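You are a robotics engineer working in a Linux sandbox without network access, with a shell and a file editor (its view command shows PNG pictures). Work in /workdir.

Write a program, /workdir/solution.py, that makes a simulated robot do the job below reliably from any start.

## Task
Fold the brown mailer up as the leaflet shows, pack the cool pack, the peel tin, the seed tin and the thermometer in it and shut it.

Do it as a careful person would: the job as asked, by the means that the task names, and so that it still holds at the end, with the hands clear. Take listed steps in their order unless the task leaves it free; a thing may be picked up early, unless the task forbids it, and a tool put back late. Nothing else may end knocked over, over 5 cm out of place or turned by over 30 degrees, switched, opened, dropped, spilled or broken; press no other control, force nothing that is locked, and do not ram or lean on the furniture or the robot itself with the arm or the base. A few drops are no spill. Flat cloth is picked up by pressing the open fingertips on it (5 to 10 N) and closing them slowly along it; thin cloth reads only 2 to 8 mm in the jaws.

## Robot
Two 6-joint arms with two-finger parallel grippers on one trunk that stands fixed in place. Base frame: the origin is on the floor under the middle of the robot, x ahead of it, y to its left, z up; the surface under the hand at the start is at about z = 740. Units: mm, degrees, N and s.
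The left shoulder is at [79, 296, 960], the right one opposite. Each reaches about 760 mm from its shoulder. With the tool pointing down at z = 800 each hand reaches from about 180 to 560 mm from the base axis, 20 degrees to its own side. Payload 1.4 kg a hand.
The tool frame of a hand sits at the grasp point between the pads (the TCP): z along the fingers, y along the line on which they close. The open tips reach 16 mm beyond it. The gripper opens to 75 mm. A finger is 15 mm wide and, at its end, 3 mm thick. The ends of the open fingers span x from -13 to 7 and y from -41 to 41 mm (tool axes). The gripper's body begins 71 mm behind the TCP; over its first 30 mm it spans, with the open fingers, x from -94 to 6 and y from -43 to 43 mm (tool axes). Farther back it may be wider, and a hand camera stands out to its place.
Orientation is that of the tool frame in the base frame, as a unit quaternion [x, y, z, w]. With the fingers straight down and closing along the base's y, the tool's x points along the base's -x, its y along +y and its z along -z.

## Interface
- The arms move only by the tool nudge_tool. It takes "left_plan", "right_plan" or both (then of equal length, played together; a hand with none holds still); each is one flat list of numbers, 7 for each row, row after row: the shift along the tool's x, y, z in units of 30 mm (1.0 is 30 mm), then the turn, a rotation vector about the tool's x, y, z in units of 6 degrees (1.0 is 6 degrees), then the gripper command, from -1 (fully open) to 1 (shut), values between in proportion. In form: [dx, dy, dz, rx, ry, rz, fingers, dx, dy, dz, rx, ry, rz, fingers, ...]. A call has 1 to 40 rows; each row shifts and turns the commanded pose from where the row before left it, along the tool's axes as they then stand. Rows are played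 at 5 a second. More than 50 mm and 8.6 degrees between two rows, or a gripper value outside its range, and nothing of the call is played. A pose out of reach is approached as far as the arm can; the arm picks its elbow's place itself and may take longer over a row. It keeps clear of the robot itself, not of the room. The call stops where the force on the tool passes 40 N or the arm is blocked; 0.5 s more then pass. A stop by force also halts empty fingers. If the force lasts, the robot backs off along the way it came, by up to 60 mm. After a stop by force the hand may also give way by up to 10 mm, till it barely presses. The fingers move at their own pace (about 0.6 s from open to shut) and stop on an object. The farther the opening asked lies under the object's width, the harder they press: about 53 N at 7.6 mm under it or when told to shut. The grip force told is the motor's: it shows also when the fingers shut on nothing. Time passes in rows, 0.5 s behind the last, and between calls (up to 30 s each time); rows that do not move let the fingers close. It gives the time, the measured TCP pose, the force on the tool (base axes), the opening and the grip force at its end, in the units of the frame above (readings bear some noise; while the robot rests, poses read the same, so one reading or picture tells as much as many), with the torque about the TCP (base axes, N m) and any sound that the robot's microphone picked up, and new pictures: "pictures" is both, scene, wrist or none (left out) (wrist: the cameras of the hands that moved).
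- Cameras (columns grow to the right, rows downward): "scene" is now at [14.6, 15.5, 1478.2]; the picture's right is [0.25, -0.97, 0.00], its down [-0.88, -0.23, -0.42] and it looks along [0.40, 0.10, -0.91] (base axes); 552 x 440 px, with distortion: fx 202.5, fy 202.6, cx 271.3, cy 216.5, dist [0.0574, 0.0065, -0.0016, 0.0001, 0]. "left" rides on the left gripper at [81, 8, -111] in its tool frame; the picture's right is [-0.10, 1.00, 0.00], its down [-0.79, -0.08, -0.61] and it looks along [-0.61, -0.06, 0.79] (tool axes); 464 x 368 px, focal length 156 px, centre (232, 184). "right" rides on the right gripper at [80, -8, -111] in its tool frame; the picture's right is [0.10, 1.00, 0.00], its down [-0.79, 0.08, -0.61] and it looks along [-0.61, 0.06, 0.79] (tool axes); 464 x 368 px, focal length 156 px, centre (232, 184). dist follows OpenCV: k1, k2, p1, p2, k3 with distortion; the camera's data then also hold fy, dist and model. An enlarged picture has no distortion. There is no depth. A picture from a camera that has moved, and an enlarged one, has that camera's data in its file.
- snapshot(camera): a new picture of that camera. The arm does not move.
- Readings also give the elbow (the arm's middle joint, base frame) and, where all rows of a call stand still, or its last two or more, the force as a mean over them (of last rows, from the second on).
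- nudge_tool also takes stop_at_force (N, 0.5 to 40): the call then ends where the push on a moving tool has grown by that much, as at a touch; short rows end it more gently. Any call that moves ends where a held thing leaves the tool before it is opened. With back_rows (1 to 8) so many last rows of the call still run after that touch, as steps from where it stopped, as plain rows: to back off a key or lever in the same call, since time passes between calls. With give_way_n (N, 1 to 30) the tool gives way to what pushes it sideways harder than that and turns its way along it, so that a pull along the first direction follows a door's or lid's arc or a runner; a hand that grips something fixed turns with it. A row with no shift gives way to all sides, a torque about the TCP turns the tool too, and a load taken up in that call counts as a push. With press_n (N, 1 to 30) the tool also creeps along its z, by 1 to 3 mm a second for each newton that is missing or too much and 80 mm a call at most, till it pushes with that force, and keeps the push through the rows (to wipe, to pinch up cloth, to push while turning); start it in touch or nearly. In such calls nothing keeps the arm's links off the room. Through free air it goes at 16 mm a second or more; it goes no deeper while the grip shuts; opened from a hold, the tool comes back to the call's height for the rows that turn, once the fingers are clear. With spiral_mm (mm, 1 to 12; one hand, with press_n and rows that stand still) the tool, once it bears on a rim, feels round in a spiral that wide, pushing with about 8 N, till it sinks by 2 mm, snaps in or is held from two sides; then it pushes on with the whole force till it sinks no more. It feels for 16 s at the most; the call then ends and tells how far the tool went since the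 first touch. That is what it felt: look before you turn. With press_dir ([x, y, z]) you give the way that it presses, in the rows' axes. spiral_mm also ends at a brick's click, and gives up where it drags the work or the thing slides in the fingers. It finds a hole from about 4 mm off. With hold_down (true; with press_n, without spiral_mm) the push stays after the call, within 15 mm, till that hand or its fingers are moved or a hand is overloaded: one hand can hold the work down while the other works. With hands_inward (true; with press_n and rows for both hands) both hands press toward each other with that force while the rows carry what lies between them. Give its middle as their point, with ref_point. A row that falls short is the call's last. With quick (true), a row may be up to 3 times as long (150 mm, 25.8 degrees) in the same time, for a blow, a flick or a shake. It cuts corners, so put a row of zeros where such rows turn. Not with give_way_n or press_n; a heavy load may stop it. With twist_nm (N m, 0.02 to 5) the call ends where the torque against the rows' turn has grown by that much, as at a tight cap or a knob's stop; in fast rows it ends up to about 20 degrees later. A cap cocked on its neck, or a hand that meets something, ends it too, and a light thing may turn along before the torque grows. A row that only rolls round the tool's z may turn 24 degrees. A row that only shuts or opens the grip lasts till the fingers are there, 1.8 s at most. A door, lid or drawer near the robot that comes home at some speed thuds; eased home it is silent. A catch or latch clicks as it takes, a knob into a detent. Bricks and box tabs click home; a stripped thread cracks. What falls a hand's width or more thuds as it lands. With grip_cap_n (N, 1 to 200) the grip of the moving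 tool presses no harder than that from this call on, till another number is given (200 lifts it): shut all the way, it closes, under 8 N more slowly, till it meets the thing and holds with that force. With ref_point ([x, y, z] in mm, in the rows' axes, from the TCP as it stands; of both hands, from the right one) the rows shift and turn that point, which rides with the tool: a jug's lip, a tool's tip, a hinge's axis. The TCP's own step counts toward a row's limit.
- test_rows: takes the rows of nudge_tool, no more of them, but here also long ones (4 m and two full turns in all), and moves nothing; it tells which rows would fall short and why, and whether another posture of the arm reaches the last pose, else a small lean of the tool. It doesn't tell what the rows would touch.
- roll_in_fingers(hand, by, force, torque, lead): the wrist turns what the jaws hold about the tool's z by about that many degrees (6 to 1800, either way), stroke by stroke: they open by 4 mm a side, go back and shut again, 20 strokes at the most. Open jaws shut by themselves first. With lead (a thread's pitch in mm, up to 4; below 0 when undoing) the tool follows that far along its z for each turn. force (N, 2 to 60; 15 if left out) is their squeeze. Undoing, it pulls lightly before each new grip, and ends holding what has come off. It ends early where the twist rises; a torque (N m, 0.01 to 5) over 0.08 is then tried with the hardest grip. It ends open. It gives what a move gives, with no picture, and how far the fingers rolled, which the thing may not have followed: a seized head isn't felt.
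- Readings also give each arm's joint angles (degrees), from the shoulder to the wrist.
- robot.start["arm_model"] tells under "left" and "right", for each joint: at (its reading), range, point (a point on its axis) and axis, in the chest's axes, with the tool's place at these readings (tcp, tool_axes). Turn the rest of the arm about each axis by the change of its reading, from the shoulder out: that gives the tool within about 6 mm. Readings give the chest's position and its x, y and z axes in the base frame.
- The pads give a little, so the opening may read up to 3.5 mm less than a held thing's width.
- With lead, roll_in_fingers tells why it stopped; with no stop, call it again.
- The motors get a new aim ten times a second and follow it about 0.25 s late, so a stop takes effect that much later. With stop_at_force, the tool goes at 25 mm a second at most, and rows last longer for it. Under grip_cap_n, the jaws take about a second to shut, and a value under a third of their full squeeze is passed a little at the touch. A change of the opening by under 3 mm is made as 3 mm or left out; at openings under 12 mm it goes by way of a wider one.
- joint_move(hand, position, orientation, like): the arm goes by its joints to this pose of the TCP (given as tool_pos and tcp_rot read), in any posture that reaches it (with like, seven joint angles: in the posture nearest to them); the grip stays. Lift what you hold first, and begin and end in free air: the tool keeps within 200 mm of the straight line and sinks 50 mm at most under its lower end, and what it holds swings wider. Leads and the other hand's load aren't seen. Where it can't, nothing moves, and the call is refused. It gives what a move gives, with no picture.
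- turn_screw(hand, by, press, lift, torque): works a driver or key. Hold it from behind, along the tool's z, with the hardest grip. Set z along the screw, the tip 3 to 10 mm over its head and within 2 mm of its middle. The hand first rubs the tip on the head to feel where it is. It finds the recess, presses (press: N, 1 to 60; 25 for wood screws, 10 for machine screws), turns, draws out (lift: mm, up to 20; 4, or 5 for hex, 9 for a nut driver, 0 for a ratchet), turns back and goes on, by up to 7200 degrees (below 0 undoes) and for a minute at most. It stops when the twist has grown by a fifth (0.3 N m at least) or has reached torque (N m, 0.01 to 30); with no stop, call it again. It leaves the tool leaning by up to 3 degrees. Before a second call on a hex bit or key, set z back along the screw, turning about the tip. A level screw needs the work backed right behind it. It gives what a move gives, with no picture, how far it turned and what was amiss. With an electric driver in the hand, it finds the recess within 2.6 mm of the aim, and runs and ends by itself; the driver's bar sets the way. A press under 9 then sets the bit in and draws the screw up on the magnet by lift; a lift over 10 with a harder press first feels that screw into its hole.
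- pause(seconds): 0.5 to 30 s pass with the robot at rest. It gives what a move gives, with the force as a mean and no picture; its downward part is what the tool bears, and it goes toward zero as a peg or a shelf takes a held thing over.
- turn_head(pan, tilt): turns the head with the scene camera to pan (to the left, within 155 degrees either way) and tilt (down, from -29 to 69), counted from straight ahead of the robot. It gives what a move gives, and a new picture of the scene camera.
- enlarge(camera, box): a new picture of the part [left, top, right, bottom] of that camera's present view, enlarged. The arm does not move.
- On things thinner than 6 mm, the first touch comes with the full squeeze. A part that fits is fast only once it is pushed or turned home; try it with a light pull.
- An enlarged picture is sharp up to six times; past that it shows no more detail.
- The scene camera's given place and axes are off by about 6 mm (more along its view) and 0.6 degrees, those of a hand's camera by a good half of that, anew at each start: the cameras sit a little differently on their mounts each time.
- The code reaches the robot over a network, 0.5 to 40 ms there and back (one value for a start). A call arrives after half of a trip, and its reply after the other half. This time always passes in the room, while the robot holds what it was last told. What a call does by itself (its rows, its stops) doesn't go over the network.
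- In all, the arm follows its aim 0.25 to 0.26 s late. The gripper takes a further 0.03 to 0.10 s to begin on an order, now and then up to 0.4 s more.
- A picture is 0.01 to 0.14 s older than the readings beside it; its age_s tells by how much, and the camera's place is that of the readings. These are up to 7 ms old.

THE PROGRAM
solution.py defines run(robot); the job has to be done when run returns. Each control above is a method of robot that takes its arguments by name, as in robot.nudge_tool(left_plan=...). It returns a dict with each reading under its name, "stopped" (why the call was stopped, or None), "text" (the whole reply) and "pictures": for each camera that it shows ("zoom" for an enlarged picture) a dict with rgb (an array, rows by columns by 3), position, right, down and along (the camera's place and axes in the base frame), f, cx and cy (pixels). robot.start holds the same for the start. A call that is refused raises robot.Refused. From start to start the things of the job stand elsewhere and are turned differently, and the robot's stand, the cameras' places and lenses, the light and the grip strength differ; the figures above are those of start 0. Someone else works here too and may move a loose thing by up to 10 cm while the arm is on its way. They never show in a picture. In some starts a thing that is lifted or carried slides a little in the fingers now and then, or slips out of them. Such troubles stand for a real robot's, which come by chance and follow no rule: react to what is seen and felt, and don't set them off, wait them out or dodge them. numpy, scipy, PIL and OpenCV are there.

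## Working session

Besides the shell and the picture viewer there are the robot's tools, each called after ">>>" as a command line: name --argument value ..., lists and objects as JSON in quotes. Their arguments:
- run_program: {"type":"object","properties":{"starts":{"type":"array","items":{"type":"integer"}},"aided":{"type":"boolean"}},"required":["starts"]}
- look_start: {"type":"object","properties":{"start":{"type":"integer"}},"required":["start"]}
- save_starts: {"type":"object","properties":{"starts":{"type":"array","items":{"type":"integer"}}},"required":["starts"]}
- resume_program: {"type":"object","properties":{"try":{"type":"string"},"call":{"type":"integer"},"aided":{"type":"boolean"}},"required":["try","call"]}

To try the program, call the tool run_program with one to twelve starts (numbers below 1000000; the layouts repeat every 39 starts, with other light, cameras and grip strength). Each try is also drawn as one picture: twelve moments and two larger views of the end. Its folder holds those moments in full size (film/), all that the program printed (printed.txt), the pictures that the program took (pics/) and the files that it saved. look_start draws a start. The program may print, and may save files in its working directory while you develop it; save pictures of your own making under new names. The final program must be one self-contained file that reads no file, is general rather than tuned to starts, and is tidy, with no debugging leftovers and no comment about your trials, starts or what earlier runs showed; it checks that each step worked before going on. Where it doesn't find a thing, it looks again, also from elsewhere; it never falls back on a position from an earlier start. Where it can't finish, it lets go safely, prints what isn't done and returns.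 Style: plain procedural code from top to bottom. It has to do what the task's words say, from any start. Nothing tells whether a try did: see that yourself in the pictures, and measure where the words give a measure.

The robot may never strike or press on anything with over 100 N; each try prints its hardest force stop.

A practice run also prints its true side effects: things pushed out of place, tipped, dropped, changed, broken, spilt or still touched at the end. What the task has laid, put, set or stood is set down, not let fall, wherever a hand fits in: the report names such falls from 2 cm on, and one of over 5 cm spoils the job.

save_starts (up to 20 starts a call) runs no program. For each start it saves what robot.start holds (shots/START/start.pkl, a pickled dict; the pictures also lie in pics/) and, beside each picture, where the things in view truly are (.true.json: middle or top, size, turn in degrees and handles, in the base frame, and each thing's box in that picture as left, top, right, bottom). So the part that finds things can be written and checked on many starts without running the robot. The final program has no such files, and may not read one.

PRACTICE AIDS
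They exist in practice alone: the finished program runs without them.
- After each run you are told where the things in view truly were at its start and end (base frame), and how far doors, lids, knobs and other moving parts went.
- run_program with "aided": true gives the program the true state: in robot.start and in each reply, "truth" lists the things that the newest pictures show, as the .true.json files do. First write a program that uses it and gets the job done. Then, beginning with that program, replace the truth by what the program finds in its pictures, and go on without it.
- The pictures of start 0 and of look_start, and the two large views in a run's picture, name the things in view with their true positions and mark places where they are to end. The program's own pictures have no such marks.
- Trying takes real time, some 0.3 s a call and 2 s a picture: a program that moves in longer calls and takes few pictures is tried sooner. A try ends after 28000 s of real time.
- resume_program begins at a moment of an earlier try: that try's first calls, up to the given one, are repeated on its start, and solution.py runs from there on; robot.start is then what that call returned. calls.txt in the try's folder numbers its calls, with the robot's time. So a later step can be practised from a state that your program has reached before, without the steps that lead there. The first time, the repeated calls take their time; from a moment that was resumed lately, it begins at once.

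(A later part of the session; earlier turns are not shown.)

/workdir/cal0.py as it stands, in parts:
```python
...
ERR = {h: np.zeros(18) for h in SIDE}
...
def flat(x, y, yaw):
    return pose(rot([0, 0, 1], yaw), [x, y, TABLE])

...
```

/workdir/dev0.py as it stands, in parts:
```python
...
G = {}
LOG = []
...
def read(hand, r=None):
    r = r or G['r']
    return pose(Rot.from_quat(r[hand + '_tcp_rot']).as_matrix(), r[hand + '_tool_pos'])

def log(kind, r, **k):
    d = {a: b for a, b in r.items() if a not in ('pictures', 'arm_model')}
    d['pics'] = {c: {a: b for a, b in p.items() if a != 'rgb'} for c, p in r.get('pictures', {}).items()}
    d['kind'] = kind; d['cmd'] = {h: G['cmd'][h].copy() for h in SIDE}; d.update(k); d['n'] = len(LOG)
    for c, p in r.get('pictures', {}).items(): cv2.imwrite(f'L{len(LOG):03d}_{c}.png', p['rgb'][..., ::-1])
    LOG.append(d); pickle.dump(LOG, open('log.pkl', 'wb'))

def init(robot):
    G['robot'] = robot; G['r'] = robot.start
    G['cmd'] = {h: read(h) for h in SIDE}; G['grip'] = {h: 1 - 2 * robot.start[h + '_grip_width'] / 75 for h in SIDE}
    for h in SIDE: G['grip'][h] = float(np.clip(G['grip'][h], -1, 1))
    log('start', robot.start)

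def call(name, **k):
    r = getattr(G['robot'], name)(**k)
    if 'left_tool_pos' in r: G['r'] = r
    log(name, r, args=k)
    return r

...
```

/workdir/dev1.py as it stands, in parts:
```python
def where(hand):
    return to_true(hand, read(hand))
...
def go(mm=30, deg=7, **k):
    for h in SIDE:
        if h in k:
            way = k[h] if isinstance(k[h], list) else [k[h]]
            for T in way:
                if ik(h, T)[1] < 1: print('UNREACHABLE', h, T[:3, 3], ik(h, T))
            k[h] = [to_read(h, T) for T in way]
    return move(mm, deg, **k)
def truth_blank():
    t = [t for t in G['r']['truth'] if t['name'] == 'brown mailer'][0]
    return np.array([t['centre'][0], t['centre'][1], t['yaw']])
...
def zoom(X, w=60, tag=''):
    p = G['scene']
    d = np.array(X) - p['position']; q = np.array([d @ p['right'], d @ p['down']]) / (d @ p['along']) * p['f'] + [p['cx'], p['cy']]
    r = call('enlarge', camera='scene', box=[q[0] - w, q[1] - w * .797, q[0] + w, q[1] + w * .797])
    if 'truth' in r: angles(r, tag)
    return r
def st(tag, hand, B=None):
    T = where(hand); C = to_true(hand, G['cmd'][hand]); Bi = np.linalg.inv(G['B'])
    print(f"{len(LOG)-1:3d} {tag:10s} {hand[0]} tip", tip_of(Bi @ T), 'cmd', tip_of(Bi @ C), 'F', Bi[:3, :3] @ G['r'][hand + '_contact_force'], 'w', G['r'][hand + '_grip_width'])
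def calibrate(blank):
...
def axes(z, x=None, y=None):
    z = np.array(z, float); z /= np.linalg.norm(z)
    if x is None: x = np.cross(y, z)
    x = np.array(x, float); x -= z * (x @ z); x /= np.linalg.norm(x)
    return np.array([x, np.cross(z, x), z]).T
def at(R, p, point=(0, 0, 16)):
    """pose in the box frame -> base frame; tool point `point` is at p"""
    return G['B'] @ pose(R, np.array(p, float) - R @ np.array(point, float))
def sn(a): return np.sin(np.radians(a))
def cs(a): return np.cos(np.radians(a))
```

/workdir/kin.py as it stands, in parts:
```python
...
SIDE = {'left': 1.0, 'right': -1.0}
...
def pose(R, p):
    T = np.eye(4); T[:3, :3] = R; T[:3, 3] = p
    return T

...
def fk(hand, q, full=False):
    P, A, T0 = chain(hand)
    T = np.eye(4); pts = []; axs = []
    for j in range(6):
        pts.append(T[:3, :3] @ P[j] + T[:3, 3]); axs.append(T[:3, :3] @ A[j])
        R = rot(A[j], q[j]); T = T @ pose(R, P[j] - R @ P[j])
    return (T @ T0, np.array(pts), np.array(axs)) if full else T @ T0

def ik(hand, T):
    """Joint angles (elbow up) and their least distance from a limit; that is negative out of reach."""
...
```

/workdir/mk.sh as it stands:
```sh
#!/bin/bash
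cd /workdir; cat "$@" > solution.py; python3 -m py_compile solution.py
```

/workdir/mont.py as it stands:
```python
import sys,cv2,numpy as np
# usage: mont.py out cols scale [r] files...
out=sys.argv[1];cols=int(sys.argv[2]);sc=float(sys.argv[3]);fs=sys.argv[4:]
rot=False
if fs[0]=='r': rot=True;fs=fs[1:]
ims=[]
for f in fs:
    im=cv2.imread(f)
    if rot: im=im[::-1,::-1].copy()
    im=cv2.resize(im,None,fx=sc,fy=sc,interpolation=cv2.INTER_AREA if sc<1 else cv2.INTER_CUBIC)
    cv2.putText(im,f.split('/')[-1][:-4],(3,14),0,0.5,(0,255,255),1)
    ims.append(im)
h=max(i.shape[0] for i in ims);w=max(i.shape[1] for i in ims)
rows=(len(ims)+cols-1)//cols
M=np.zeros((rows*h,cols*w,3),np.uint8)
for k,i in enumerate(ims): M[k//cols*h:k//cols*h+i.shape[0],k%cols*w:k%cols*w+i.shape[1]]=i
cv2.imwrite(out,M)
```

```bash
cd /workdir; grep -v ^view runs/011*/printed.txt | head -14; python3 mont.py tmp/m.png 4 0.7 $(ls runs/011*/L*zoom.png | tail -n +7 | head -12)
```

```text
[415.  -8. -72.]
[array([ 81.6, 196.5]), array([388.2, 170.5])]
[array([ 74.6, 180.5]), array([377.2, 208.5])]
blank [415.5 -11.5 -72.2] cost 67.82566190142987
[0.574, 0.103, -0.956, -0.084, 0.263, -2.429, -1.066, 0.931, 2.448, 0.356, 0.209, 0.017, 0.0, -0.001, -0.064, -0.116, -0.045, 0.039] [-0.044, 0.787, -1.159, 1.537, 2.023, -0.943, 0.255, -0.769, -0.025, 0.518, 0.372, -0.116, -0.0, -0.015, -0.068, -0.097, 0.084, 0.109]
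 21 hold       l tip [-55.3  17.7   2.5] cmd [-55.  20.  -1.] F [-2.4  0.6  5.5] w 0.0
[[ 1.   0.   0. ]
 [ 0.  -0.9  0.4]
 [ 0.  -0.4 -0.9]]
 23 down       r tip [ 61.7 -93.3  17.8] cmd [ 60.1 -90.1  15.3] F [-1.4 -3.4 14.3] w 74.9
 24 edge       r tip [ 62.9 -91.7  15.2] cmd [ 60.1 -77.1  15.3] F [ -3.8 -14.4  31.9] w 74.9
 25  box [416.0, -9.0, 741.0] -72.0 0 {}
 26 a10        r tip [ 60.1 -82.   20.5] cmd [ 60.1 -75.8  24.7] F [-1.1 -0.3 -1.5] w 74.9
 27  box [416.0, -9.0, 741.0] -72.0 0 {}
```

```bash
cd /workdir
python3 - <<'E'
s=open('dev0.py').read()
s=s.replace("d['n'] = len(LOG)","d['n'] = len(LOG); d['G'] = {a: b for a, b in G.items() if a not in ('robot', 'r')}; d['G'] = pickle.loads(pickle.dumps({a: ({x: y for x, y in b.items() if x != 'rgb'} if isinstance(b, dict) else b) for a, b in d['G'].items()})); d['ERR'] = {h: e.copy() for h, e in ERR.items()}")
s+='''
def resume(robot, name, n):
    import glob
    L = [e for e in pickle.load(open(glob.glob(f'/workdir/runs/{name}*/log.pkl')[0], 'rb')) if e['n'] == n][0]
    G.update(L['G']); G['robot'] = robot; G['r'] = robot.start
    for h in SIDE: ERR[h][:] = L['ERR'][h]
    LOG.extend([{'n': -1}] * n); log('start', robot.start)
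'''
open('dev0.py','w').write(s)
E
cat > e4.py <<'E'
def run(robot):
    init(robot)
    b=truth_blank();print(b)
    b=calibrate(b)
    B=G['B']=flat(*b)
    r=call('turn_head',pan=0,tilt=60);G['scene']=r['pictures']['scene']
    RL=axes([sn(30),0,-cs(30)],x=[0,-1,0])
    go(left=at(RL,[-55,20,30]),grip=1);go(left=at(RL,[-55,20,-3]),mm=10);st('hold','left')
    RR=axes([0,sn(5),-cs(5)],x=[1,0,0])
    pad=(0,37.5,16)
    P=lambda v,z:at(RR,[60,v,z],pad)
    def pp(tag): print(len(LOG)-1,tag,(np.linalg.inv(B)@where('right')@[*pad,1])[:3],B[:3,:3].T@G['r']['right_contact_force'])
    go(right=P(-121,30),grip=-1);go(right=P(-121,-2),mm=6);pp('down')
    go(right=P(-113,-1.5),mm=4);pp('edge')
    go(right=P(-106,-1.5),mm=4,pictures='wrist');pp('edge');zoom(B[:3,3],50)
    for a in (10,20,35,50,70,90):
        go(right=P(-56.5-49*cs(a),49*sn(a)-.5),mm=4,pictures='wrist');pp(f'a{a}');r=zoom(B[:3,3],50)
    if max(abs(t.get('now',0)) for t in r['truth'])<5: return
    for a in (90,110,130,150):
        go(right=[P(-56.5-48*cs(c),48*sn(c)) for c in (a-20,a-10,a)],mm=8);pp(f'a{a}');zoom(B[:3,3],50,'pushed')
        go(right=[P(-56.5-48*cs(c),48*sn(c)) for c in range(a,10,-10)],mm=8);zoom(B[:3,3],50,'released')
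        go(right=[P(-56.5-48*cs(c),48*sn(c)) for c in range(20,a,10)],mm=8)
E
./mk.sh kin.py dev0.py vis0.py cal0.py dev1.py e4.py
```

```text
(no output)
```

>>> run_program --starts '[24]' --aided true

```text
start 24: the program ran to its end; ended at 65 s after 38 calls; force stops 0; side effects: post box is still touched; picture: runs/012_start24/film.png
truly, at the start (base frame, mm): brown mailer middle [415.0, -8.0, 741.0], turned -72.0 degrees; cool pack middle [483.0, 480.0, 749.0], turned -146.0 degrees; brown mailer inside top [419.0, -6.0, 743.0], turned -72.0 degrees; peel tin middle [507.0, 230.0, 749.0], turned -20.0 degrees; seed tin middle [605.0, -152.0, 749.0], turned -138.0 degrees; thermometer middle [508.0, -346.0, 748.0], turned -20.0 degrees; brown mailer right front ear middle [372.0, -143.0, 741.0], turned to -0.0 degrees (shut 90.0, open 0.0); brown mailer left inner wall middle [357.0, 170.0, 741.0], turned to 0.0 degrees (shut 90.0, open 0.0); brown mailer right inner wall middle [474.0, -185.0, 741.0], turned to 0.0 degrees (shut 90.0, open 0.0); brown mailer right wall top middle [464.0, -155.0, 741.0], turned to 0.0 degrees (shut 90.0, open 0.0); brown mailer left wall top middle [367.0, 139.0, 741.0], turned to 0.0 degrees (shut 90.0, open 0.0); brown mailer right outer wall middle [454.0, -124.0, 741.0], turned to -0.0 degrees (shut 90.0, open 0.0)
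truly, at the end (base frame, mm): brown mailer middle [419.0, -11.0, 741.0], turned -70.0 degrees; brown mailer inside top [422.0, -9.0, 743.0], turned -70.0 degrees; peel tin middle [507.0, 230.0, 749.0], turned -20.0 degrees; seed tin middle [605.0, -152.0, 749.0], turned -138.0 degrees; thermometer middle [508.0, -346.0, 748.0], turned -20.0 degrees; brown mailer left outer wall middle [378.0, 105.0, 741.0], turned to 0.0 degrees (shut 90.0, open 0.0); brown mailer left back ear middle [460.0, 126.0, 742.0], turned to 0.0 degrees (shut 90.0, open 0.0); brown mailer left wall top middle [367.0, 135.0, 742.0], turned to -0.0 degrees (shut 90.0, open 0.0); brown mailer back wall middle [499.0, 18.0, 741.0], turned to 0.0 degrees (shut 90.0, open 0.0); brown mailer right outer wall middle [460.0, -126.0, 741.0], turned to 0.0 degrees (shut 90.0, open 0.0); brown mailer front wall middle [338.0, -39.0, 742.0], turned to 1.0 degrees (shut 90.0, open 0.0); brown mailer right front ear middle [378.0, -147.0, 742.0], turned to -0.0 degrees (shut 90.0, open 0.0); brown mailer left front ear middle [301.0, 69.0, 742.0], turned to 0.0 degrees (shut 90.0, open 0.0); brown mailer right wall top middle [470.0, -157.0, 742.0], turned to -0.0 degrees (shut 90.0, open 0.0); brown mailer left inner wall middle [356.0, 165.0, 742.0], turned to -0.0 degrees (shut 90.0, open 0.0); brown mailer right back ear middle [536.0, -91.0, 742.0], turned to 0.0 degrees (shut 90.0, open 0.0)
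truly, parts that move: brown mailer right front ear turns from 90 (shut) to 0 (open) degrees: -0 at the start, -0 to -0 on the way, -0 at the end; brown mailer left inner wall turns from 90 (shut) to 0 (open) degrees: 0 at the start, 0 to 0 on the way, -0 at the end; brown mailer right inner wall turns from 90 (shut) to 0 (open) degrees: 0 at the start, 0 to 0 on the way, 0 at the end; brown mailer right wall top turns from 90 (shut) to 0 (open) degrees: 0 at the start, 0 to 0 on the way, -0 at the end; brown mailer left wall top turns from 90 (shut) to 0 (open) degrees: 0 at the start, 0 to 0 on the way, -0 at the end; brown mailer right outer wall turns from 90 (shut) to 0 (open) degrees: -0 at the start, -0 to -0 on the way, 0 at the end; brown mailer left outer wall turns from 90 (shut) to 0 (open) degrees: -0 at the start, -0 to -0 on the way, 0 at the end; brown mailer left back ear turns from 90 (shut) to 0 (open) degrees: 0 at the start, 0 to 0 on the way, 0 at the end
[415.  -8. -72.]
view left 250 0.29
view left 183 0.22
view left 229 0.26
view left 191 0.2
view left 207 0.27
[array([ 81.6, 196.5]), array([388.2, 170.5])]
view right 305 0.28
view right 223 0.25
view right 230 0.31
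view right 247 0.21
view right 222 0.29
[array([ 74.6, 180.5]), array([377.2, 208.5])]
blank [415.1 -11.3 -72.2] cost 53.933260093876335
[0.583, 0.088, -0.765, -0.275, 0.242, -2.487, -1.131, 1.11, 2.391, 0.423, 0.228, 0.023, -0.0, -0.014, -0.055, -0.102, -0.001, 0.034] [0.034, 0.695, -1.135, 1.484, 2.142, -0.886, 0.135, -0.798, 0.149, 0.512, 0.409, -0.088, -0.0, -0.016, -0.052, 0.009, 0.053, 0.072]
 21 hold       l tip [-54.5  16.3   2.1] cmd [-55.  20.  -3.] F [-3.9 -0.3  7.5] w 0.0
23 down [  59.4 -124.9    0.7] [ 0.1 -1.2  7. ]
24 edge [  61.3 -123.7    0.5] [-0.5 -6.8  6.4]
25 edge [  60.8 -119.4    0.6] [ 1.4 -7.5  6.1]
 26  box [416.0, -10.0, 741.0] -72.0 0 {}
27 a10 [  58.7 -111.1    5.2] [ 0.3 -0.3 -3.6]
 28  box [418.0, -11.0, 741.0] -71.0 0 {'fw': 1.0}
29 a20 [  57.  -104.2   13.1] [-1.5  0.9 -4.5]
 30  box [419.0, -11.0, 741.0] -70.0 0 {'fw': 1.0}
31 a35 [ 56.8 -97.   25.3] [-1.3  1.1 -4.4]
 32  box [419.0, -11.0, 741.0] -70.0 0 {'fw': 1.0}
33 a50 [ 57.3 -88.2  34.8] [-0.2 -0.9 -2.6]
 34  box [419.0, -11.0, 741.0] -70.0 0 {'fw': 1.0}
35 a70 [ 56.9 -72.4  46. ] [ 1.8 -5.8  1.6]
 36  box [419.0, -11.0, 741.0] -70.0 0 {'fw': 1.0}
37 a90 [ 57.9 -56.4  48.7] [ 1.2 -6.7  1. ]
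 38  box [419.0, -11.0, 741.0] -70.0 0 {'fw': 1.0}
```

```bash
cd /workdir; cat > /tmp/stiff.py <<'E'
import sys,pickle,glob
exec(open('/workdir/kin.py').read())
np.set_printoptions(precision=2,suppress=True,linewidth=170)
X=[];Y=[];free=[]
for d in ('007','009','011','012'):
  L=pickle.load(open(glob.glob(f'runs/{d}*/log.pkl')[0],'rb'))
  for e in L:
    if e['kind']!='nudge_tool': continue
    for h in SIDE:
        if h+'_plan' not in e['args']: continue
        T=pose(Rot.from_quat(e[h+'_tcp_rot']).as_matrix(),e[h+'_tool_pos']);q=ik(h,T)[0];qc=ik(h,e['cmd'][h])[0]
        _,P,A=fk(h,q,True)
        tau=np.array([np.cross((T[:3,3]-P[j])/1e3,e[h+'_contact_force'])@A[j]+A[j]@e[h+'_ft_torque'] for j in range(6)])
        X.append(q-qc);Y.append(tau);free.append(d=='007')
X=np.array(X);Y=np.array(Y);free=np.array(free)
for j in range(6):
    k=np.polyfit(X[:,j],Y[:,j],1);print(j,'Nm/rad',k[0]*57.3,'res',np.std(Y[:,j]-np.polyval(k,X[:,j])),'free |dq|',np.percentile(abs(X[free,j]),[25,50,75,95]),'|tau|',np.percentile(abs(Y[free,j]),[25,50,75,95]),'max',abs(X[:,j]).max())
E
python3 /tmp/stiff.py
```

```text
0 Nm/rad 71.89298182734319 res 0.4991644549353132 free |dq| [0.03 0.06 0.14 0.22] |tau| [0.14 0.33 0.6  0.89] max 0.7524282976675494
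1 Nm/rad 172.66473968171735 res 1.9025009914566169 free |dq| [0.13 0.25 0.4  0.64] |tau| [0.21 0.44 0.81 1.4 ] max 1.6963106670552577
2 Nm/rad 75.94778381265942 res 1.642296923600796 free |dq| [0.05 0.17 0.5  0.77] |tau| [0.81 1.53 2.09 2.74] max 1.5511496063210757
3 Nm/rad 3.6980671242997207 res 1.0823553264901942 free |dq| [0.2  0.41 0.66 0.95] |tau| [0.48 1.11 1.65 2.16] max 4.268296406433841
4 Nm/rad 5.54415386629647 res 0.20232114623055394 free |dq| [0.23 0.42 0.67 0.86] |tau| [0.05 0.12 0.21 0.43] max 1.134515995003639
5 Nm/rad 5.996525624013174 res 0.12655281126718235 free |dq| [0.45 0.59 0.75 0.94] |tau| [0.04 0.08 0.16 0.34] max 1.9105222427433404
```

```bash
cd /workdir; cat >> /tmp/stiff.py <<'E'
for x,y in zip(X[~free],Y[~free]):
    if abs(x).max()>1.05: print(x,y)
print()
for x,y in list(zip(X[free],Y[free]))[6:16]: print(x,y)
E
python3 /tmp/stiff.py | tail -n +7
```

```text
[-0.04 -0.47  0.43  0.35  0.57  1.19] [ 0.48  0.9   2.55  1.94 -0.14  0.31]
[ 0.21 -0.53  0.53 -0.99  0.45  1.25] [ 0.41  1.22  2.54  1.63 -0.09  0.34]
[ 0.31 -1.02  1.07 -0.89 -0.58  1.23] [-0.14  0.18  1.12  0.76 -0.19  0.13]
[ 0.11 -0.5   0.7  -1.14  0.51  1.13] [ 0.44 -0.07  0.73  0.64 -0.17  0.18]
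[ 0.24 -0.28  0.36 -1.17 -0.62  1.61] [-0.22  0.26  1.18  0.76 -0.02  0.08]
[ 0.19 -0.39 -0.63  1.09 -0.09 -0.1 ] [ 0.17 -4.58 -3.42 -0.95 -0.08 -0.03]
[ 0.2  -0.67 -0.66  1.4  -0.09 -0.09] [ 0.21 -7.17 -4.91 -1.03 -0.12 -0.02]
[ 0.21 -0.69 -1.16  2.17 -0.06 -0.07] [-0.18 -5.73 -1.6   1.67  0.06 -0.09]
[ 0.27  0.47  0.22 -1.09 -0.04 -0.16] [ 0.12  1.03  0.06 -0.62 -0.03 -0.03]
[ 0.24 -1.05  0.06  1.19  0.14  0.77] [-0.92 -5.8  -2.29 -0.08 -0.16  0.1 ]
[ 0.13 -1.24 -0.04  1.52 -0.14  0.83] [-0.72 -5.89 -0.52  1.12 -0.35  0.16]
[-0.04 -1.52 -0.19  2.12 -0.49  0.73] [-1.31 -8.93 -1.93  0.93 -0.47  0.17]
[-0.05 -1.7  -0.17  2.53 -0.55  0.73] [ -1.63 -10.09  -2.9    0.53  -0.39   0.13]
[ 0.2   0.11  0.1  -1.65 -0.16  0.74] [-0.4   1.35  0.67  0.06  0.23 -0.03]
[ 0.31 -0.65  0.45 -1.05 -0.59  1.23] [-0.08  0.11  1.43  1.17 -0.19  0.2 ]
[ 0.12 -0.1  -0.66  1.11  0.16  0.6 ] [-0.39 -2.57 -0.35  1.13  0.12  0.05]
[ 0.03 -0.31 -0.66  1.32  0.16  0.51] [ 0.23 -2.66  0.27  1.84 -0.09  0.1 ]
[ 0.04 -0.64 -0.63  1.61  0.16  0.51] [ 0.27 -7.54 -4.88 -0.76 -0.06 -0.  ]
[-0.   -0.89 -0.69  2.03  0.13  0.58] [ 0.42 -6.55 -2.2   1.48 -0.1   0.1 ]
[-0.08 -1.    0.08  1.34 -0.55  0.83] [-0.61 -6.25 -0.98  0.98 -0.56  0.21]
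[-0.16 -1.2   0.01  1.72 -0.71  0.77] [-1.09 -7.61 -1.41  1.03 -0.54  0.2 ]
[-0.22 -1.48 -0.14  2.25 -0.98  0.75] [-1.49 -9.79 -2.58  0.79 -0.61  0.2 ]
[-0.28 -1.69 -0.06  2.57 -1.13  0.81] [ -2.   -10.38  -3.68   0.23  -0.48   0.19]
[-0.19  0.5   0.2  -1.85 -0.45  0.59] [-0.07  0.79  0.36 -0.    0.08 -0.04]
[ 0.07 -0.85  0.97 -1.33 -0.43  0.87] [-0.23  0.23  1.4   0.95 -0.07  0.14]
[-0.03 -1.1   1.55 -0.62 -0.49 -0.69] [ 0.1   1.07  2.79  2.05 -0.03 -0.15]
[ 0.37 -0.55  0.54 -1.02  0.72  1.38] [ 0.42  0.21  1.02  0.76 -0.13  0.2 ]
[ 0.41 -1.35  1.55 -1.52 -0.9   1.91] [-0.08  0.28  1.03  0.55 -0.15  0.13]
[ 0.15 -0.37  0.68 -1.05  0.63  1.22] [ 0.63  0.62  2.18  1.54 -0.17  0.32]
[ 0.36 -0.65  0.72 -1.37 -0.47  1.62] [ 0.02  0.38  1.35  0.78 -0.22  0.12]
[-0.12 -0.47  0.41  1.34 -0.24  1.5 ] [-0.24  0.08  1.17  0.78  0.16  0.13]
[ 0.23 -0.65 -0.09  1.51  0.49  0.88] [ 0.76 -3.58 -1.52  0.05  0.15  0.  ]
[ 0.75 -0.86 -0.05  4.27  0.18  1.78] [ 2.73 -7.15 -1.04  1.48 -0.11  0.25]
[ 0.25  0.38 -0.01  0.97 -0.33  1.31] [ 0.39  0.51  0.27  0.1  -0.3   0.06]
[ 0.07 -0.03 -0.47  1.19  0.4   1.  ] [0.24 0.22 1.93 1.31 0.09 0.22]
[ 0.27 -0.46  0.42 -0.86  0.5   1.28] [ 0.42  0.3   1.17  0.85 -0.12  0.22]
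[ 0.12 -0.13 -0.4   1.09 -0.42 -0.9 ] [ 0.14  0.52  1.71  1.23 -0.13 -0.04]
[ 0.6  -1.38  1.51 -1.48 -0.65  1.87] [-0.05  0.24  0.95  0.52 -0.17  0.13]
[ 0.16 -0.39  0.48 -0.9   0.57  1.08] [ 0.65  0.55  2.09  1.51 -0.18  0.32]
[ 0.36 -0.74  0.8  -1.4  -0.63  1.5 ] [ 0.02  0.36  1.42  0.85 -0.21  0.13]
[ 0.34 -0.47  0.11  1.06  0.66 -0.7 ] [ 0.45  0.31  1.77  1.17 -0.25 -0.17]
[ 0.14 -0.72  0.03  1.13 -0.65  0.05] [-0.88 -2.37 -0.48  0.31 -0.29 -0.01]
[-0.22 -0.68  0.8   0.33 -0.36  1.05] [-0.04  0.26  1.49  1.13  0.04  0.22]
[ 0.27 -0.35  0.33  1.97 -0.29  0.9 ] [ 0.87 -0.8   1.47  1.59 -0.34  0.34]
[ 0.34 -0.29  0.29  2.49 -0.52  1.23] [ 0.35 -0.59  1.94  1.8  -0.09  0.33]

[ 0.05 -0.47  0.05  0.41  0.59 -0.78] [ 1.65  0.01  1.75  1.59 -0.39 -0.39]
[-0.01  0.3  -0.3   0.68 -0.69  0.67] [-0.17  0.61 -0.65 -0.49  0.28  0.19]
[ 0.17  0.27 -0.37 -0.3  -0.11  1.06] [-0.63  0.06 -1.3  -1.1   0.19 -0.14]
[ 0.1  -0.17  0.02 -0.57 -0.55 -0.61] [-0.87  0.78  2.22  1.5   0.32  0.04]
[ 0.16  0.36 -0.35 -0.32  0.24 -0.59] [ 0.07 -0.19 -1.64 -1.28  0.04  0.01]
[ 0.03 -0.27  0.01 -0.24  0.14  0.82] [-0.11  1.03  2.49  1.87 -0.04  0.35]
[ 0.21 -0.7   0.64 -0.55 -0.28 -0.56] [-0.67  1.1   2.59  2.14  0.    0.18]
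[ 0.14  0.11 -0.14  0.65  0.74 -0.65] [-0.27 -0.56 -2.27 -1.92  0.19 -0.12]
[ 0.09 -0.05 -0.02 -0.22 -0.58  0.62] [ 0.24 -0.56 -1.97 -1.45 -0.12 -0.17]
[-0.06 -0.41  0.04 -0.4  -0.76 -0.94] [-0.41  0.44  1.45  1.12  0.07 -0.09]
```

```bash
cd /workdir
cat > e5.py <<'E'
def run(robot):
    resume(robot,'012',25);B=G['B']
    RR=axes([0,sn(5),-cs(5)],x=[1,0,0])
    pad=(0,37.5,16)
    P=lambda v,z:at(RR,[60,v,z],pad)
    def pp(tag): print(len(LOG)-1,tag,(np.linalg.inv(B)@where('right')@[*pad,1])[:3],B[:3,:3].T@G['r']['right_contact_force'])
    go(left=at(axes([sn(30),0,-cs(30)],x=[0,-1,0]),[-55,18,-6]),mm=10);st('hold','left')
    go(right=P(-101,-1),mm=4);pp('edge')
    go(right=P(-98,-.5),mm=4,pictures='wrist');pp('edge');zoom(B[:3,3],50)
    for a,r in ((5,44),(10,45),(20,47),(35,48),(50,48),(70,48),(90,48)):
        go(right=P(-56.5-r*cs(a),55*sn(a)-.5 if a<40 else r*sn(a)),mm=4,pictures='wrist');pp(f'a{a}');r=zoom(B[:3,3],50)
    if max(abs(t.get('now',0)) for t in r['truth'])<5: return
    for a in (90,110,130,150):
        go(right=[P(-56.5-48*cs(c),48*sn(c)) for c in (a-20,a-10,a)],mm=8);pp(f'a{a}');zoom(B[:3,3],50,'pushed')
        go(right=[P(-56.5-48*cs(c),48*sn(c)) for c in range(a,10,-10)],mm=8);zoom(B[:3,3],50,'released')
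        go(right=[P(-56.5-48*cs(c),48*sn(c)) for c in range(20,a,10)],mm=8)
E
./mk.sh kin.py dev0.py vis0.py cal0.py dev1.py e5.py; sed -n 24,27p runs/012*/calls.txt
```

```text
24 55.3 s nudge_tool
25 56.2 s nudge_tool
26 56.3 s enlarge
27 57.5 s nudge_tool
```

>>> resume_program --try "012_start24" --call 25 --aided true

```text
start 24: the program ran to its end; ended at 68 s after 18 calls; force stops 0; side effects: post box is still touched; picture: runs/013_start24/film.png
truly, at the start (base frame, mm): brown mailer middle [415.0, -8.0, 741.0], turned -72.0 degrees; cool pack middle [483.0, 480.0, 749.0], turned -146.0 degrees; brown mailer inside top [419.0, -6.0, 743.0], turned -72.0 degrees; peel tin middle [507.0, 230.0, 749.0], turned -20.0 degrees; seed tin middle [605.0, -152.0, 749.0], turned -138.0 degrees; thermometer middle [508.0, -346.0, 748.0], turned -20.0 degrees; brown mailer right front ear middle [372.0, -143.0, 741.0], turned to -0.0 degrees (shut 90.0, open 0.0); brown mailer left inner wall middle [357.0, 170.0, 741.0], turned to 0.0 degrees (shut 90.0, open 0.0); brown mailer right inner wall middle [474.0, -185.0, 741.0], turned to 0.0 degrees (shut 90.0, open 0.0); brown mailer right wall top middle [464.0, -155.0, 741.0], turned to 0.0 degrees (shut 90.0, open 0.0); brown mailer left wall top middle [367.0, 139.0, 741.0], turned to 0.0 degrees (shut 90.0, open 0.0); brown mailer right outer wall middle [454.0, -124.0, 741.0], turned to -0.0 degrees (shut 90.0, open 0.0)
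truly, at the end (base frame, mm): brown mailer middle [419.0, -12.0, 741.0], turned -70.0 degrees; cool pack middle [483.0, 480.0, 749.0], turned -146.0 degrees; brown mailer inside top [423.0, -11.0, 743.0], turned -70.0 degrees; peel tin middle [507.0, 230.0, 749.0], turned -20.0 degrees; seed tin middle [605.0, -152.0, 749.0], turned -138.0 degrees; thermometer middle [508.0, -346.0, 748.0], turned -20.0 degrees; brown mailer left outer wall middle [378.0, 103.0, 741.0], turned to 0.0 degrees (shut 90.0, open 0.0); brown mailer left back ear middle [460.0, 124.0, 742.0], turned to 0.0 degrees (shut 90.0, open 0.0); brown mailer left wall top middle [367.0, 133.0, 742.0], turned to -0.0 degrees (shut 90.0, open 0.0); brown mailer back wall middle [500.0, 16.0, 741.0], turned to 0.0 degrees (shut 90.0, open 0.0); brown mailer right outer wall middle [461.0, -128.0, 742.0], turned to 0.0 degrees (shut 90.0, open 0.0); brown mailer front wall middle [339.0, -41.0, 742.0], turned to 1.3 degrees (shut 90.0, open 0.0); brown mailer right front ear middle [379.0, -149.0, 742.0], turned to 0.0 degrees (shut 90.0, open 0.0); brown mailer left front ear middle [302.0, 67.0, 742.0], turned to 0.0 degrees (shut 90.0, open 0.0); brown mailer left inner wall middle [357.0, 163.0, 742.0], turned to -0.0 degrees (shut 90.0, open 0.0); brown mailer right wall top middle [471.0, -158.0, 742.0], turned to -0.0 degrees (shut 90.0, open 0.0)
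truly, parts that move: brown mailer right front ear turns from 90 (shut) to 0 (open) degrees: -0 at the start, -0 to -0 on the way, 0 at the end; brown mailer left inner wall turns from 90 (shut) to 0 (open) degrees: 0 at the start, 0 to 0 on the way, -0 at the end; brown mailer right inner wall turns from 90 (shut) to 0 (open) degrees: 0 at the start, 0 to 0 on the way, 0 at the end; brown mailer right wall top turns from 90 (shut) to 0 (open) degrees: 0 at the start, 0 to 0 on the way, -0 at the end; brown mailer left wall top turns from 90 (shut) to 0 (open) degrees: 0 at the start, 0 to 0 on the way, -0 at the end; brown mailer right outer wall turns from 90 (shut) to 0 (open) degrees: -0 at the start, -0 to -0 on the way, 0 at the end; brown mailer left outer wall turns from 90 (shut) to 0 (open) degrees: -0 at the start, -0 to -0 on the way, 0 at the end; brown mailer left back ear turns from 90 (shut) to 0 (open) degrees: 0 at the start, 0 to 0 on the way, 0 at the end
 26 hold       l tip [-53.4  15.7   1.3] cmd [-55.  18.  -6.] F [-5.8  2.6 14.7] w 0.0
27 edge [  60.7 -114.4    0.7] [ 0.6 -8.1  5.6]
28 edge [  62.2 -111.8    1. ] [ 2.3 -8.2  3.3]
 29  box [418.0, -12.0, 741.0] -71.0 0 {}
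30 a5 [  61.2 -111.4    2. ] [-1.9  4.  -3. ]
 31  box [418.0, -12.0, 741.0] -71.0 0 {}
32 a10 [  59.4 -106.6    7.2] [-1.   1.9 -2.3]
 33  box [419.0, -12.0, 741.0] -70.0 0 {'fw': 1.3}
34 a20 [  57.4 -101.4   14.9] [-0.1  0.7 -3.5]
 35  box [419.0, -12.0, 741.0] -70.0 0 {'fw': 1.3}
36 a35 [ 57.  -96.2  27.5] [-0.8  1.  -3.5]
 37  box [419.0, -12.0, 741.0] -70.0 0 {'fw': 1.3}
38 a50 [ 56.8 -86.8  36.3] [ 0.9 -4.7  1.2]
 39  box [419.0, -12.0, 741.0] -70.0 0 {'fw': 1.3}
40 a70 [ 56.9 -73.4  45. ] [ 1.8 -5.5  0.1]
 41  box [419.0, -12.0, 741.0] -70.0 0 {'fw': 1.3}
42 a90 [ 56.7 -56.   49.3] [ 1.8 -6.6  0.8]
 43  box [419.0, -12.0, 741.0] -70.0 0 {'fw': 1.3}
```

```bash
cd /workdir; python3 mont.py tmp/m.png 3 1 runs/013*/L028_right.png runs/013*/L030_right.png runs/013*/L032_right.png runs/013*/L029_zoom.png runs/013*/L031_zoom.png runs/013*/L035_zoom.png
```

```text
(no output)
```

View /workdir/tmp/m.png

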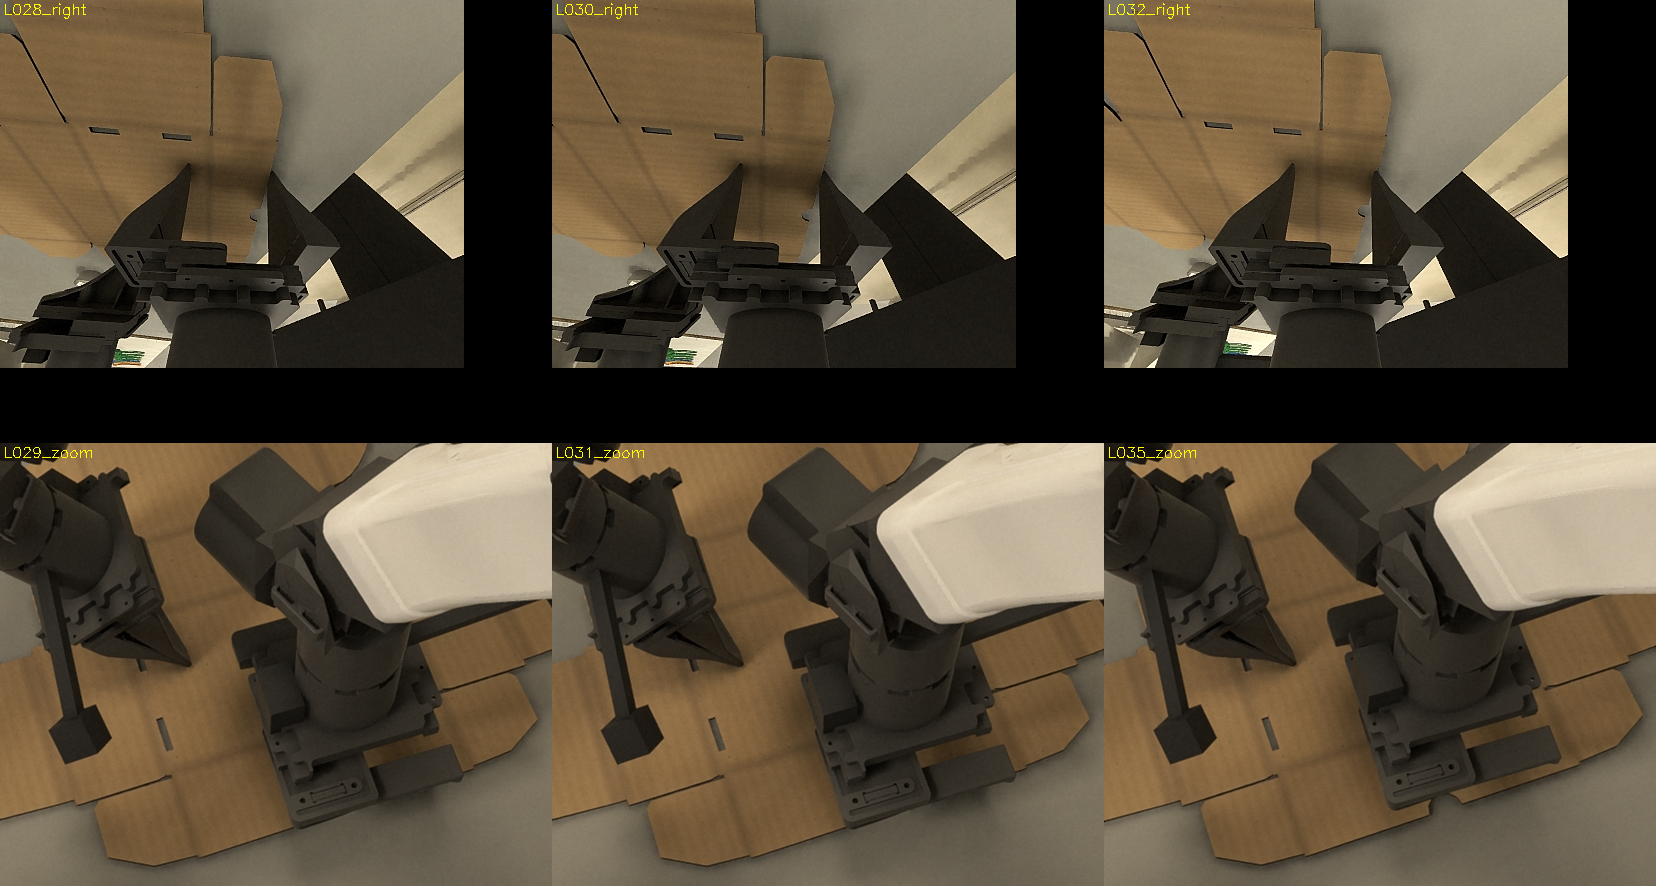

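```bash
cd /workdir; cat > e5.py <<'E'
def run(robot):
    resume(robot,'012',21);B=G['B']
    def P(lean,w,v,z): return at(axes([0,sn(lean),-cs(lean)],x=[1,0,0]),[55,v,z],(0,-w/2,16))
    def pp(tag):
        w=G['r']['right_grip_width'];T=np.linalg.inv(B)@where('right')
        print(len(LOG)-1,tag,'A',(T@[0,-w/2,16,1])[:3],'B',(T@[0,w/2,16,1])[:3],'w',w,G['r']['right_finger_force'],B[:3,:3].T@G['r']['right_contact_force'])
    go(right=P(2,75,-43,30),grip=-1,settle=1);pp('above')
    go(right=P(2,75,-43,-3),mm=6);pp('down')
    go(right=P(2,72,-43,-3),grip=1-2*66/75,settle=3,pictures='wrist');pp('pinch');zoom(B[:3,3],50)
    go(right=P(8,70,-43,-3),deg=2,pictures='wrist');pp('tilt');zoom(B[:3,3],50)
    go(right=P(16,68,-43,-3),deg=2,grip=1-2*63/75,pictures='wrist');pp('tilt');zoom(B[:3,3],50)
    go(right=P(25,66,-43,-3),deg=2,pictures='wrist');pp('tilt');zoom(B[:3,3],50)
    go(right=P(35,64,-43,-3),deg=2,grip=1-2*60/75,pictures='wrist');pp('tilt');zoom(B[:3,3],50)
    go(right=P(35,75,-43,-3),deg=2,grip=-1,settle=3,pictures='wrist');pp('open');zoom(B[:3,3],50)
E
./mk.sh kin.py dev0.py vis0.py cal0.py dev1.py e5.py
```

```text
(no output)
```

>>> resume_program --try "012_start24" --call 21 --aided true

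```text
start 24: the program ran to its end; ended at 63 s after 14 calls; force stops 4, the hardest at 58 N; side effects: none; picture: runs/014_start24/film.png
truly, at the start (base frame, mm): brown mailer middle [415.0, -8.0, 741.0], turned -72.0 degrees; cool pack middle [483.0, 480.0, 749.0], turned -146.0 degrees; brown mailer inside top [419.0, -6.0, 743.0], turned -72.0 degrees; peel tin middle [507.0, 230.0, 749.0], turned -20.0 degrees; seed tin middle [605.0, -152.0, 749.0], turned -138.0 degrees; thermometer middle [508.0, -346.0, 748.0], turned -20.0 degrees; brown mailer right front ear middle [372.0, -143.0, 741.0], turned to -0.0 degrees (shut 90.0, open 0.0); brown mailer left inner wall middle [357.0, 170.0, 741.0], turned to 0.0 degrees (shut 90.0, open 0.0); brown mailer right inner wall middle [474.0, -185.0, 741.0], turned to 0.0 degrees (shut 90.0, open 0.0); brown mailer right wall top middle [464.0, -155.0, 741.0], turned to 0.0 degrees (shut 90.0, open 0.0); brown mailer left wall top middle [367.0, 139.0, 741.0], turned to 0.0 degrees (shut 90.0, open 0.0); brown mailer right outer wall middle [454.0, -124.0, 741.0], turned to -0.0 degrees (shut 90.0, open 0.0)
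truly, at the end (base frame, mm): brown mailer middle [417.0, -11.0, 741.0], turned -72.0 degrees; cool pack middle [483.0, 480.0, 749.0], turned -146.0 degrees; brown mailer inside top [420.0, -10.0, 743.0], turned -72.0 degrees; peel tin middle [507.0, 230.0, 749.0], turned -20.0 degrees; seed tin middle [605.0, -152.0, 749.0], turned -138.0 degrees; thermometer middle [508.0, -346.0, 748.0], turned -20.0 degrees; brown mailer front wall middle [336.0, -38.0, 742.0], turned to 0.0 degrees (shut 90.0, open 0.0); brown mailer left outer wall middle [378.0, 105.0, 742.0], turned to 0.2 degrees (shut 90.0, open 0.0); brown mailer right front ear middle [373.0, -147.0, 742.0], turned to 0.0 degrees (shut 90.0, open 0.0); brown mailer left back ear middle [460.0, 124.0, 742.0], turned to 0.0 degrees (shut 90.0, open 0.0); brown mailer left wall top middle [368.0, 136.0, 742.0], turned to -0.0 degrees (shut 90.0, open 0.0); brown mailer back wall middle [498.0, 16.0, 741.0], turned to -0.0 degrees (shut 90.0, open 0.0); brown mailer left front ear middle [301.0, 71.0, 742.0], turned to 0.0 degrees (shut 90.0, open 0.0); brown mailer right outer wall middle [455.0, -128.0, 742.0], turned to 0.0 degrees (shut 90.0, open 0.0); brown mailer left inner wall middle [358.0, 166.0, 742.0], turned to -0.0 degrees (shut 90.0, open 0.0); brown mailer right wall top middle [465.0, -158.0, 742.0], turned to -0.0 degrees (shut 90.0, open 0.0)
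truly, parts that move: brown mailer right front ear turns from 90 (shut) to 0 (open) degrees: -0 at the start, -0 to -0 on the way, 0 at the end; brown mailer left inner wall turns from 90 (shut) to 0 (open) degrees: 0 at the start, 0 to 0 on the way, -0 at the end; brown mailer right inner wall turns from 90 (shut) to 0 (open) degrees: 0 at the start, 0 to 0 on the way, 0 at the end; brown mailer right wall top turns from 90 (shut) to 0 (open) degrees: 0 at the start, 0 to 0 on the way, -0 at the end; brown mailer left wall top turns from 90 (shut) to 0 (open) degrees: 0 at the start, 0 to 0 on the way, -0 at the end; brown mailer right outer wall turns from 90 (shut) to 0 (open) degrees: -0 at the start, -0 to -0 on the way, 0 at the end; brown mailer left outer wall turns from 90 (shut) to 0 (open) degrees: -0 at the start, -0 to 0.2 on the way, 0.2 at the end; brown mailer left back ear turns from 90 (shut) to 0 (open) degrees: 0 at the start, 0 to 0 on the way, 0 at the end
22 above A [ 58.1 -46.1  30.9] B [  56.8 -120.9   28.4] w 74.9 0.1 [ 1.2 -4.3  1. ]
23 down A [ 57.4 -45.3   2.7] B [  56.6 -120.1    0.1] w 74.9 0.1 [-1.  -2.8 13.1]
24 pinch A [ 57.7 -48.4   2.3] B [  57.1 -115.6   -0.1] w 67.3 9.6 [-0.1 -6.6 13.5]
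 25  box [416.0, -10.0, 741.0] -72.0 0 {}
26 tilt A [ 58.3 -52.7   5.1] B [  58.6 -118.1   -2. ] w 65.8 0.0 [-3.3 -1.5 30.9]
 27  box [416.0, -11.0, 741.0] -72.0 0 {}
STOPPED stopped in row 5 (right hand): the force on the tool passed its limit at 50 N (the readings are from after the stop); the commanded pose is now the measured one
   NOTE 28 stops so far: 1, the hardest at 50 N
   NOTE 28 stopped in row 5 (right hand): the force on the tool passed its limit at 50 N (the readings are from after the stop); the commanded pose is now the measured one
28 tilt A [ 57.2 -54.7  12.4] B [  57.6 -116.     0.8] w 62.4 0.1 [-2.  -3.2 17.4]
 29  box [416.0, -11.0, 741.0] -72.0 0 {}
STOPPED stopped in row 5 (right hand): the force on the tool passed its limit at 54 N (the readings are from after the stop); the commanded pose is now the measured one
   NOTE 30 stops so far: 2, the hardest at 54 N
   NOTE 30 stopped in row 5 (right hand): the force on the tool passed its limit at 54 N (the readings are from after the stop); the commanded pose is now the measured one
30 tilt A [ 57.1 -55.3  16.4] B [  57.7 -115.8    1.1] w 62.4 0.1 [-2.9 -4.7 17.4]
 31  box [416.0, -11.0, 741.0] -72.0 0 {}
STOPPED stopped in row 5 (right hand): the force on the tool passed its limit at 58 N (the readings are from after the stop); the commanded pose is now the measured one
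   NOTE 32 stops so far: 3, the hardest at 58 N
   NOTE 32 stopped in row 5 (right hand): the force on the tool passed its limit at 58 N (the readings are from after the stop); the commanded pose is now the measured one
32 tilt A [ 56.9 -59.5  19.2] B [  58.  -116.1    1.3] w 59.3 0.1 [-2.5 -5.5 17.6]
 33  box [417.0, -11.0, 741.0] -72.0 0 {}
STOPPED stopped in row 4 (right hand): the force on the tool passed its limit at 56 N (the readings are from after the stop); the commanded pose is now the measured one
   NOTE 34 stops so far: 4, the hardest at 58 N
   NOTE 34 stopped in row 4 (right hand): the force on the tool passed its limit at 56 N (the readings are from after the stop); the commanded pose is now the measured one
34 open A [ 55.7 -47.1  29.9] B [  57.7 -116.3    2. ] w 74.6 0.1 [-2.5 -7.  19. ]
 35  box [417.0, -11.0, 741.0] -72.0 0 {}
```

```bash
cd /workdir; sed -i "s/P(8,70/P(-4,68/; s/P(16,68/P(-12,67/; s/P(25,66/P(-22,65/; s/P(35,/P(-32,/g" e5.py; ./mk.sh kin.py dev0.py vis0.py cal0.py dev1.py e5.py
```

```text
(no output)
```

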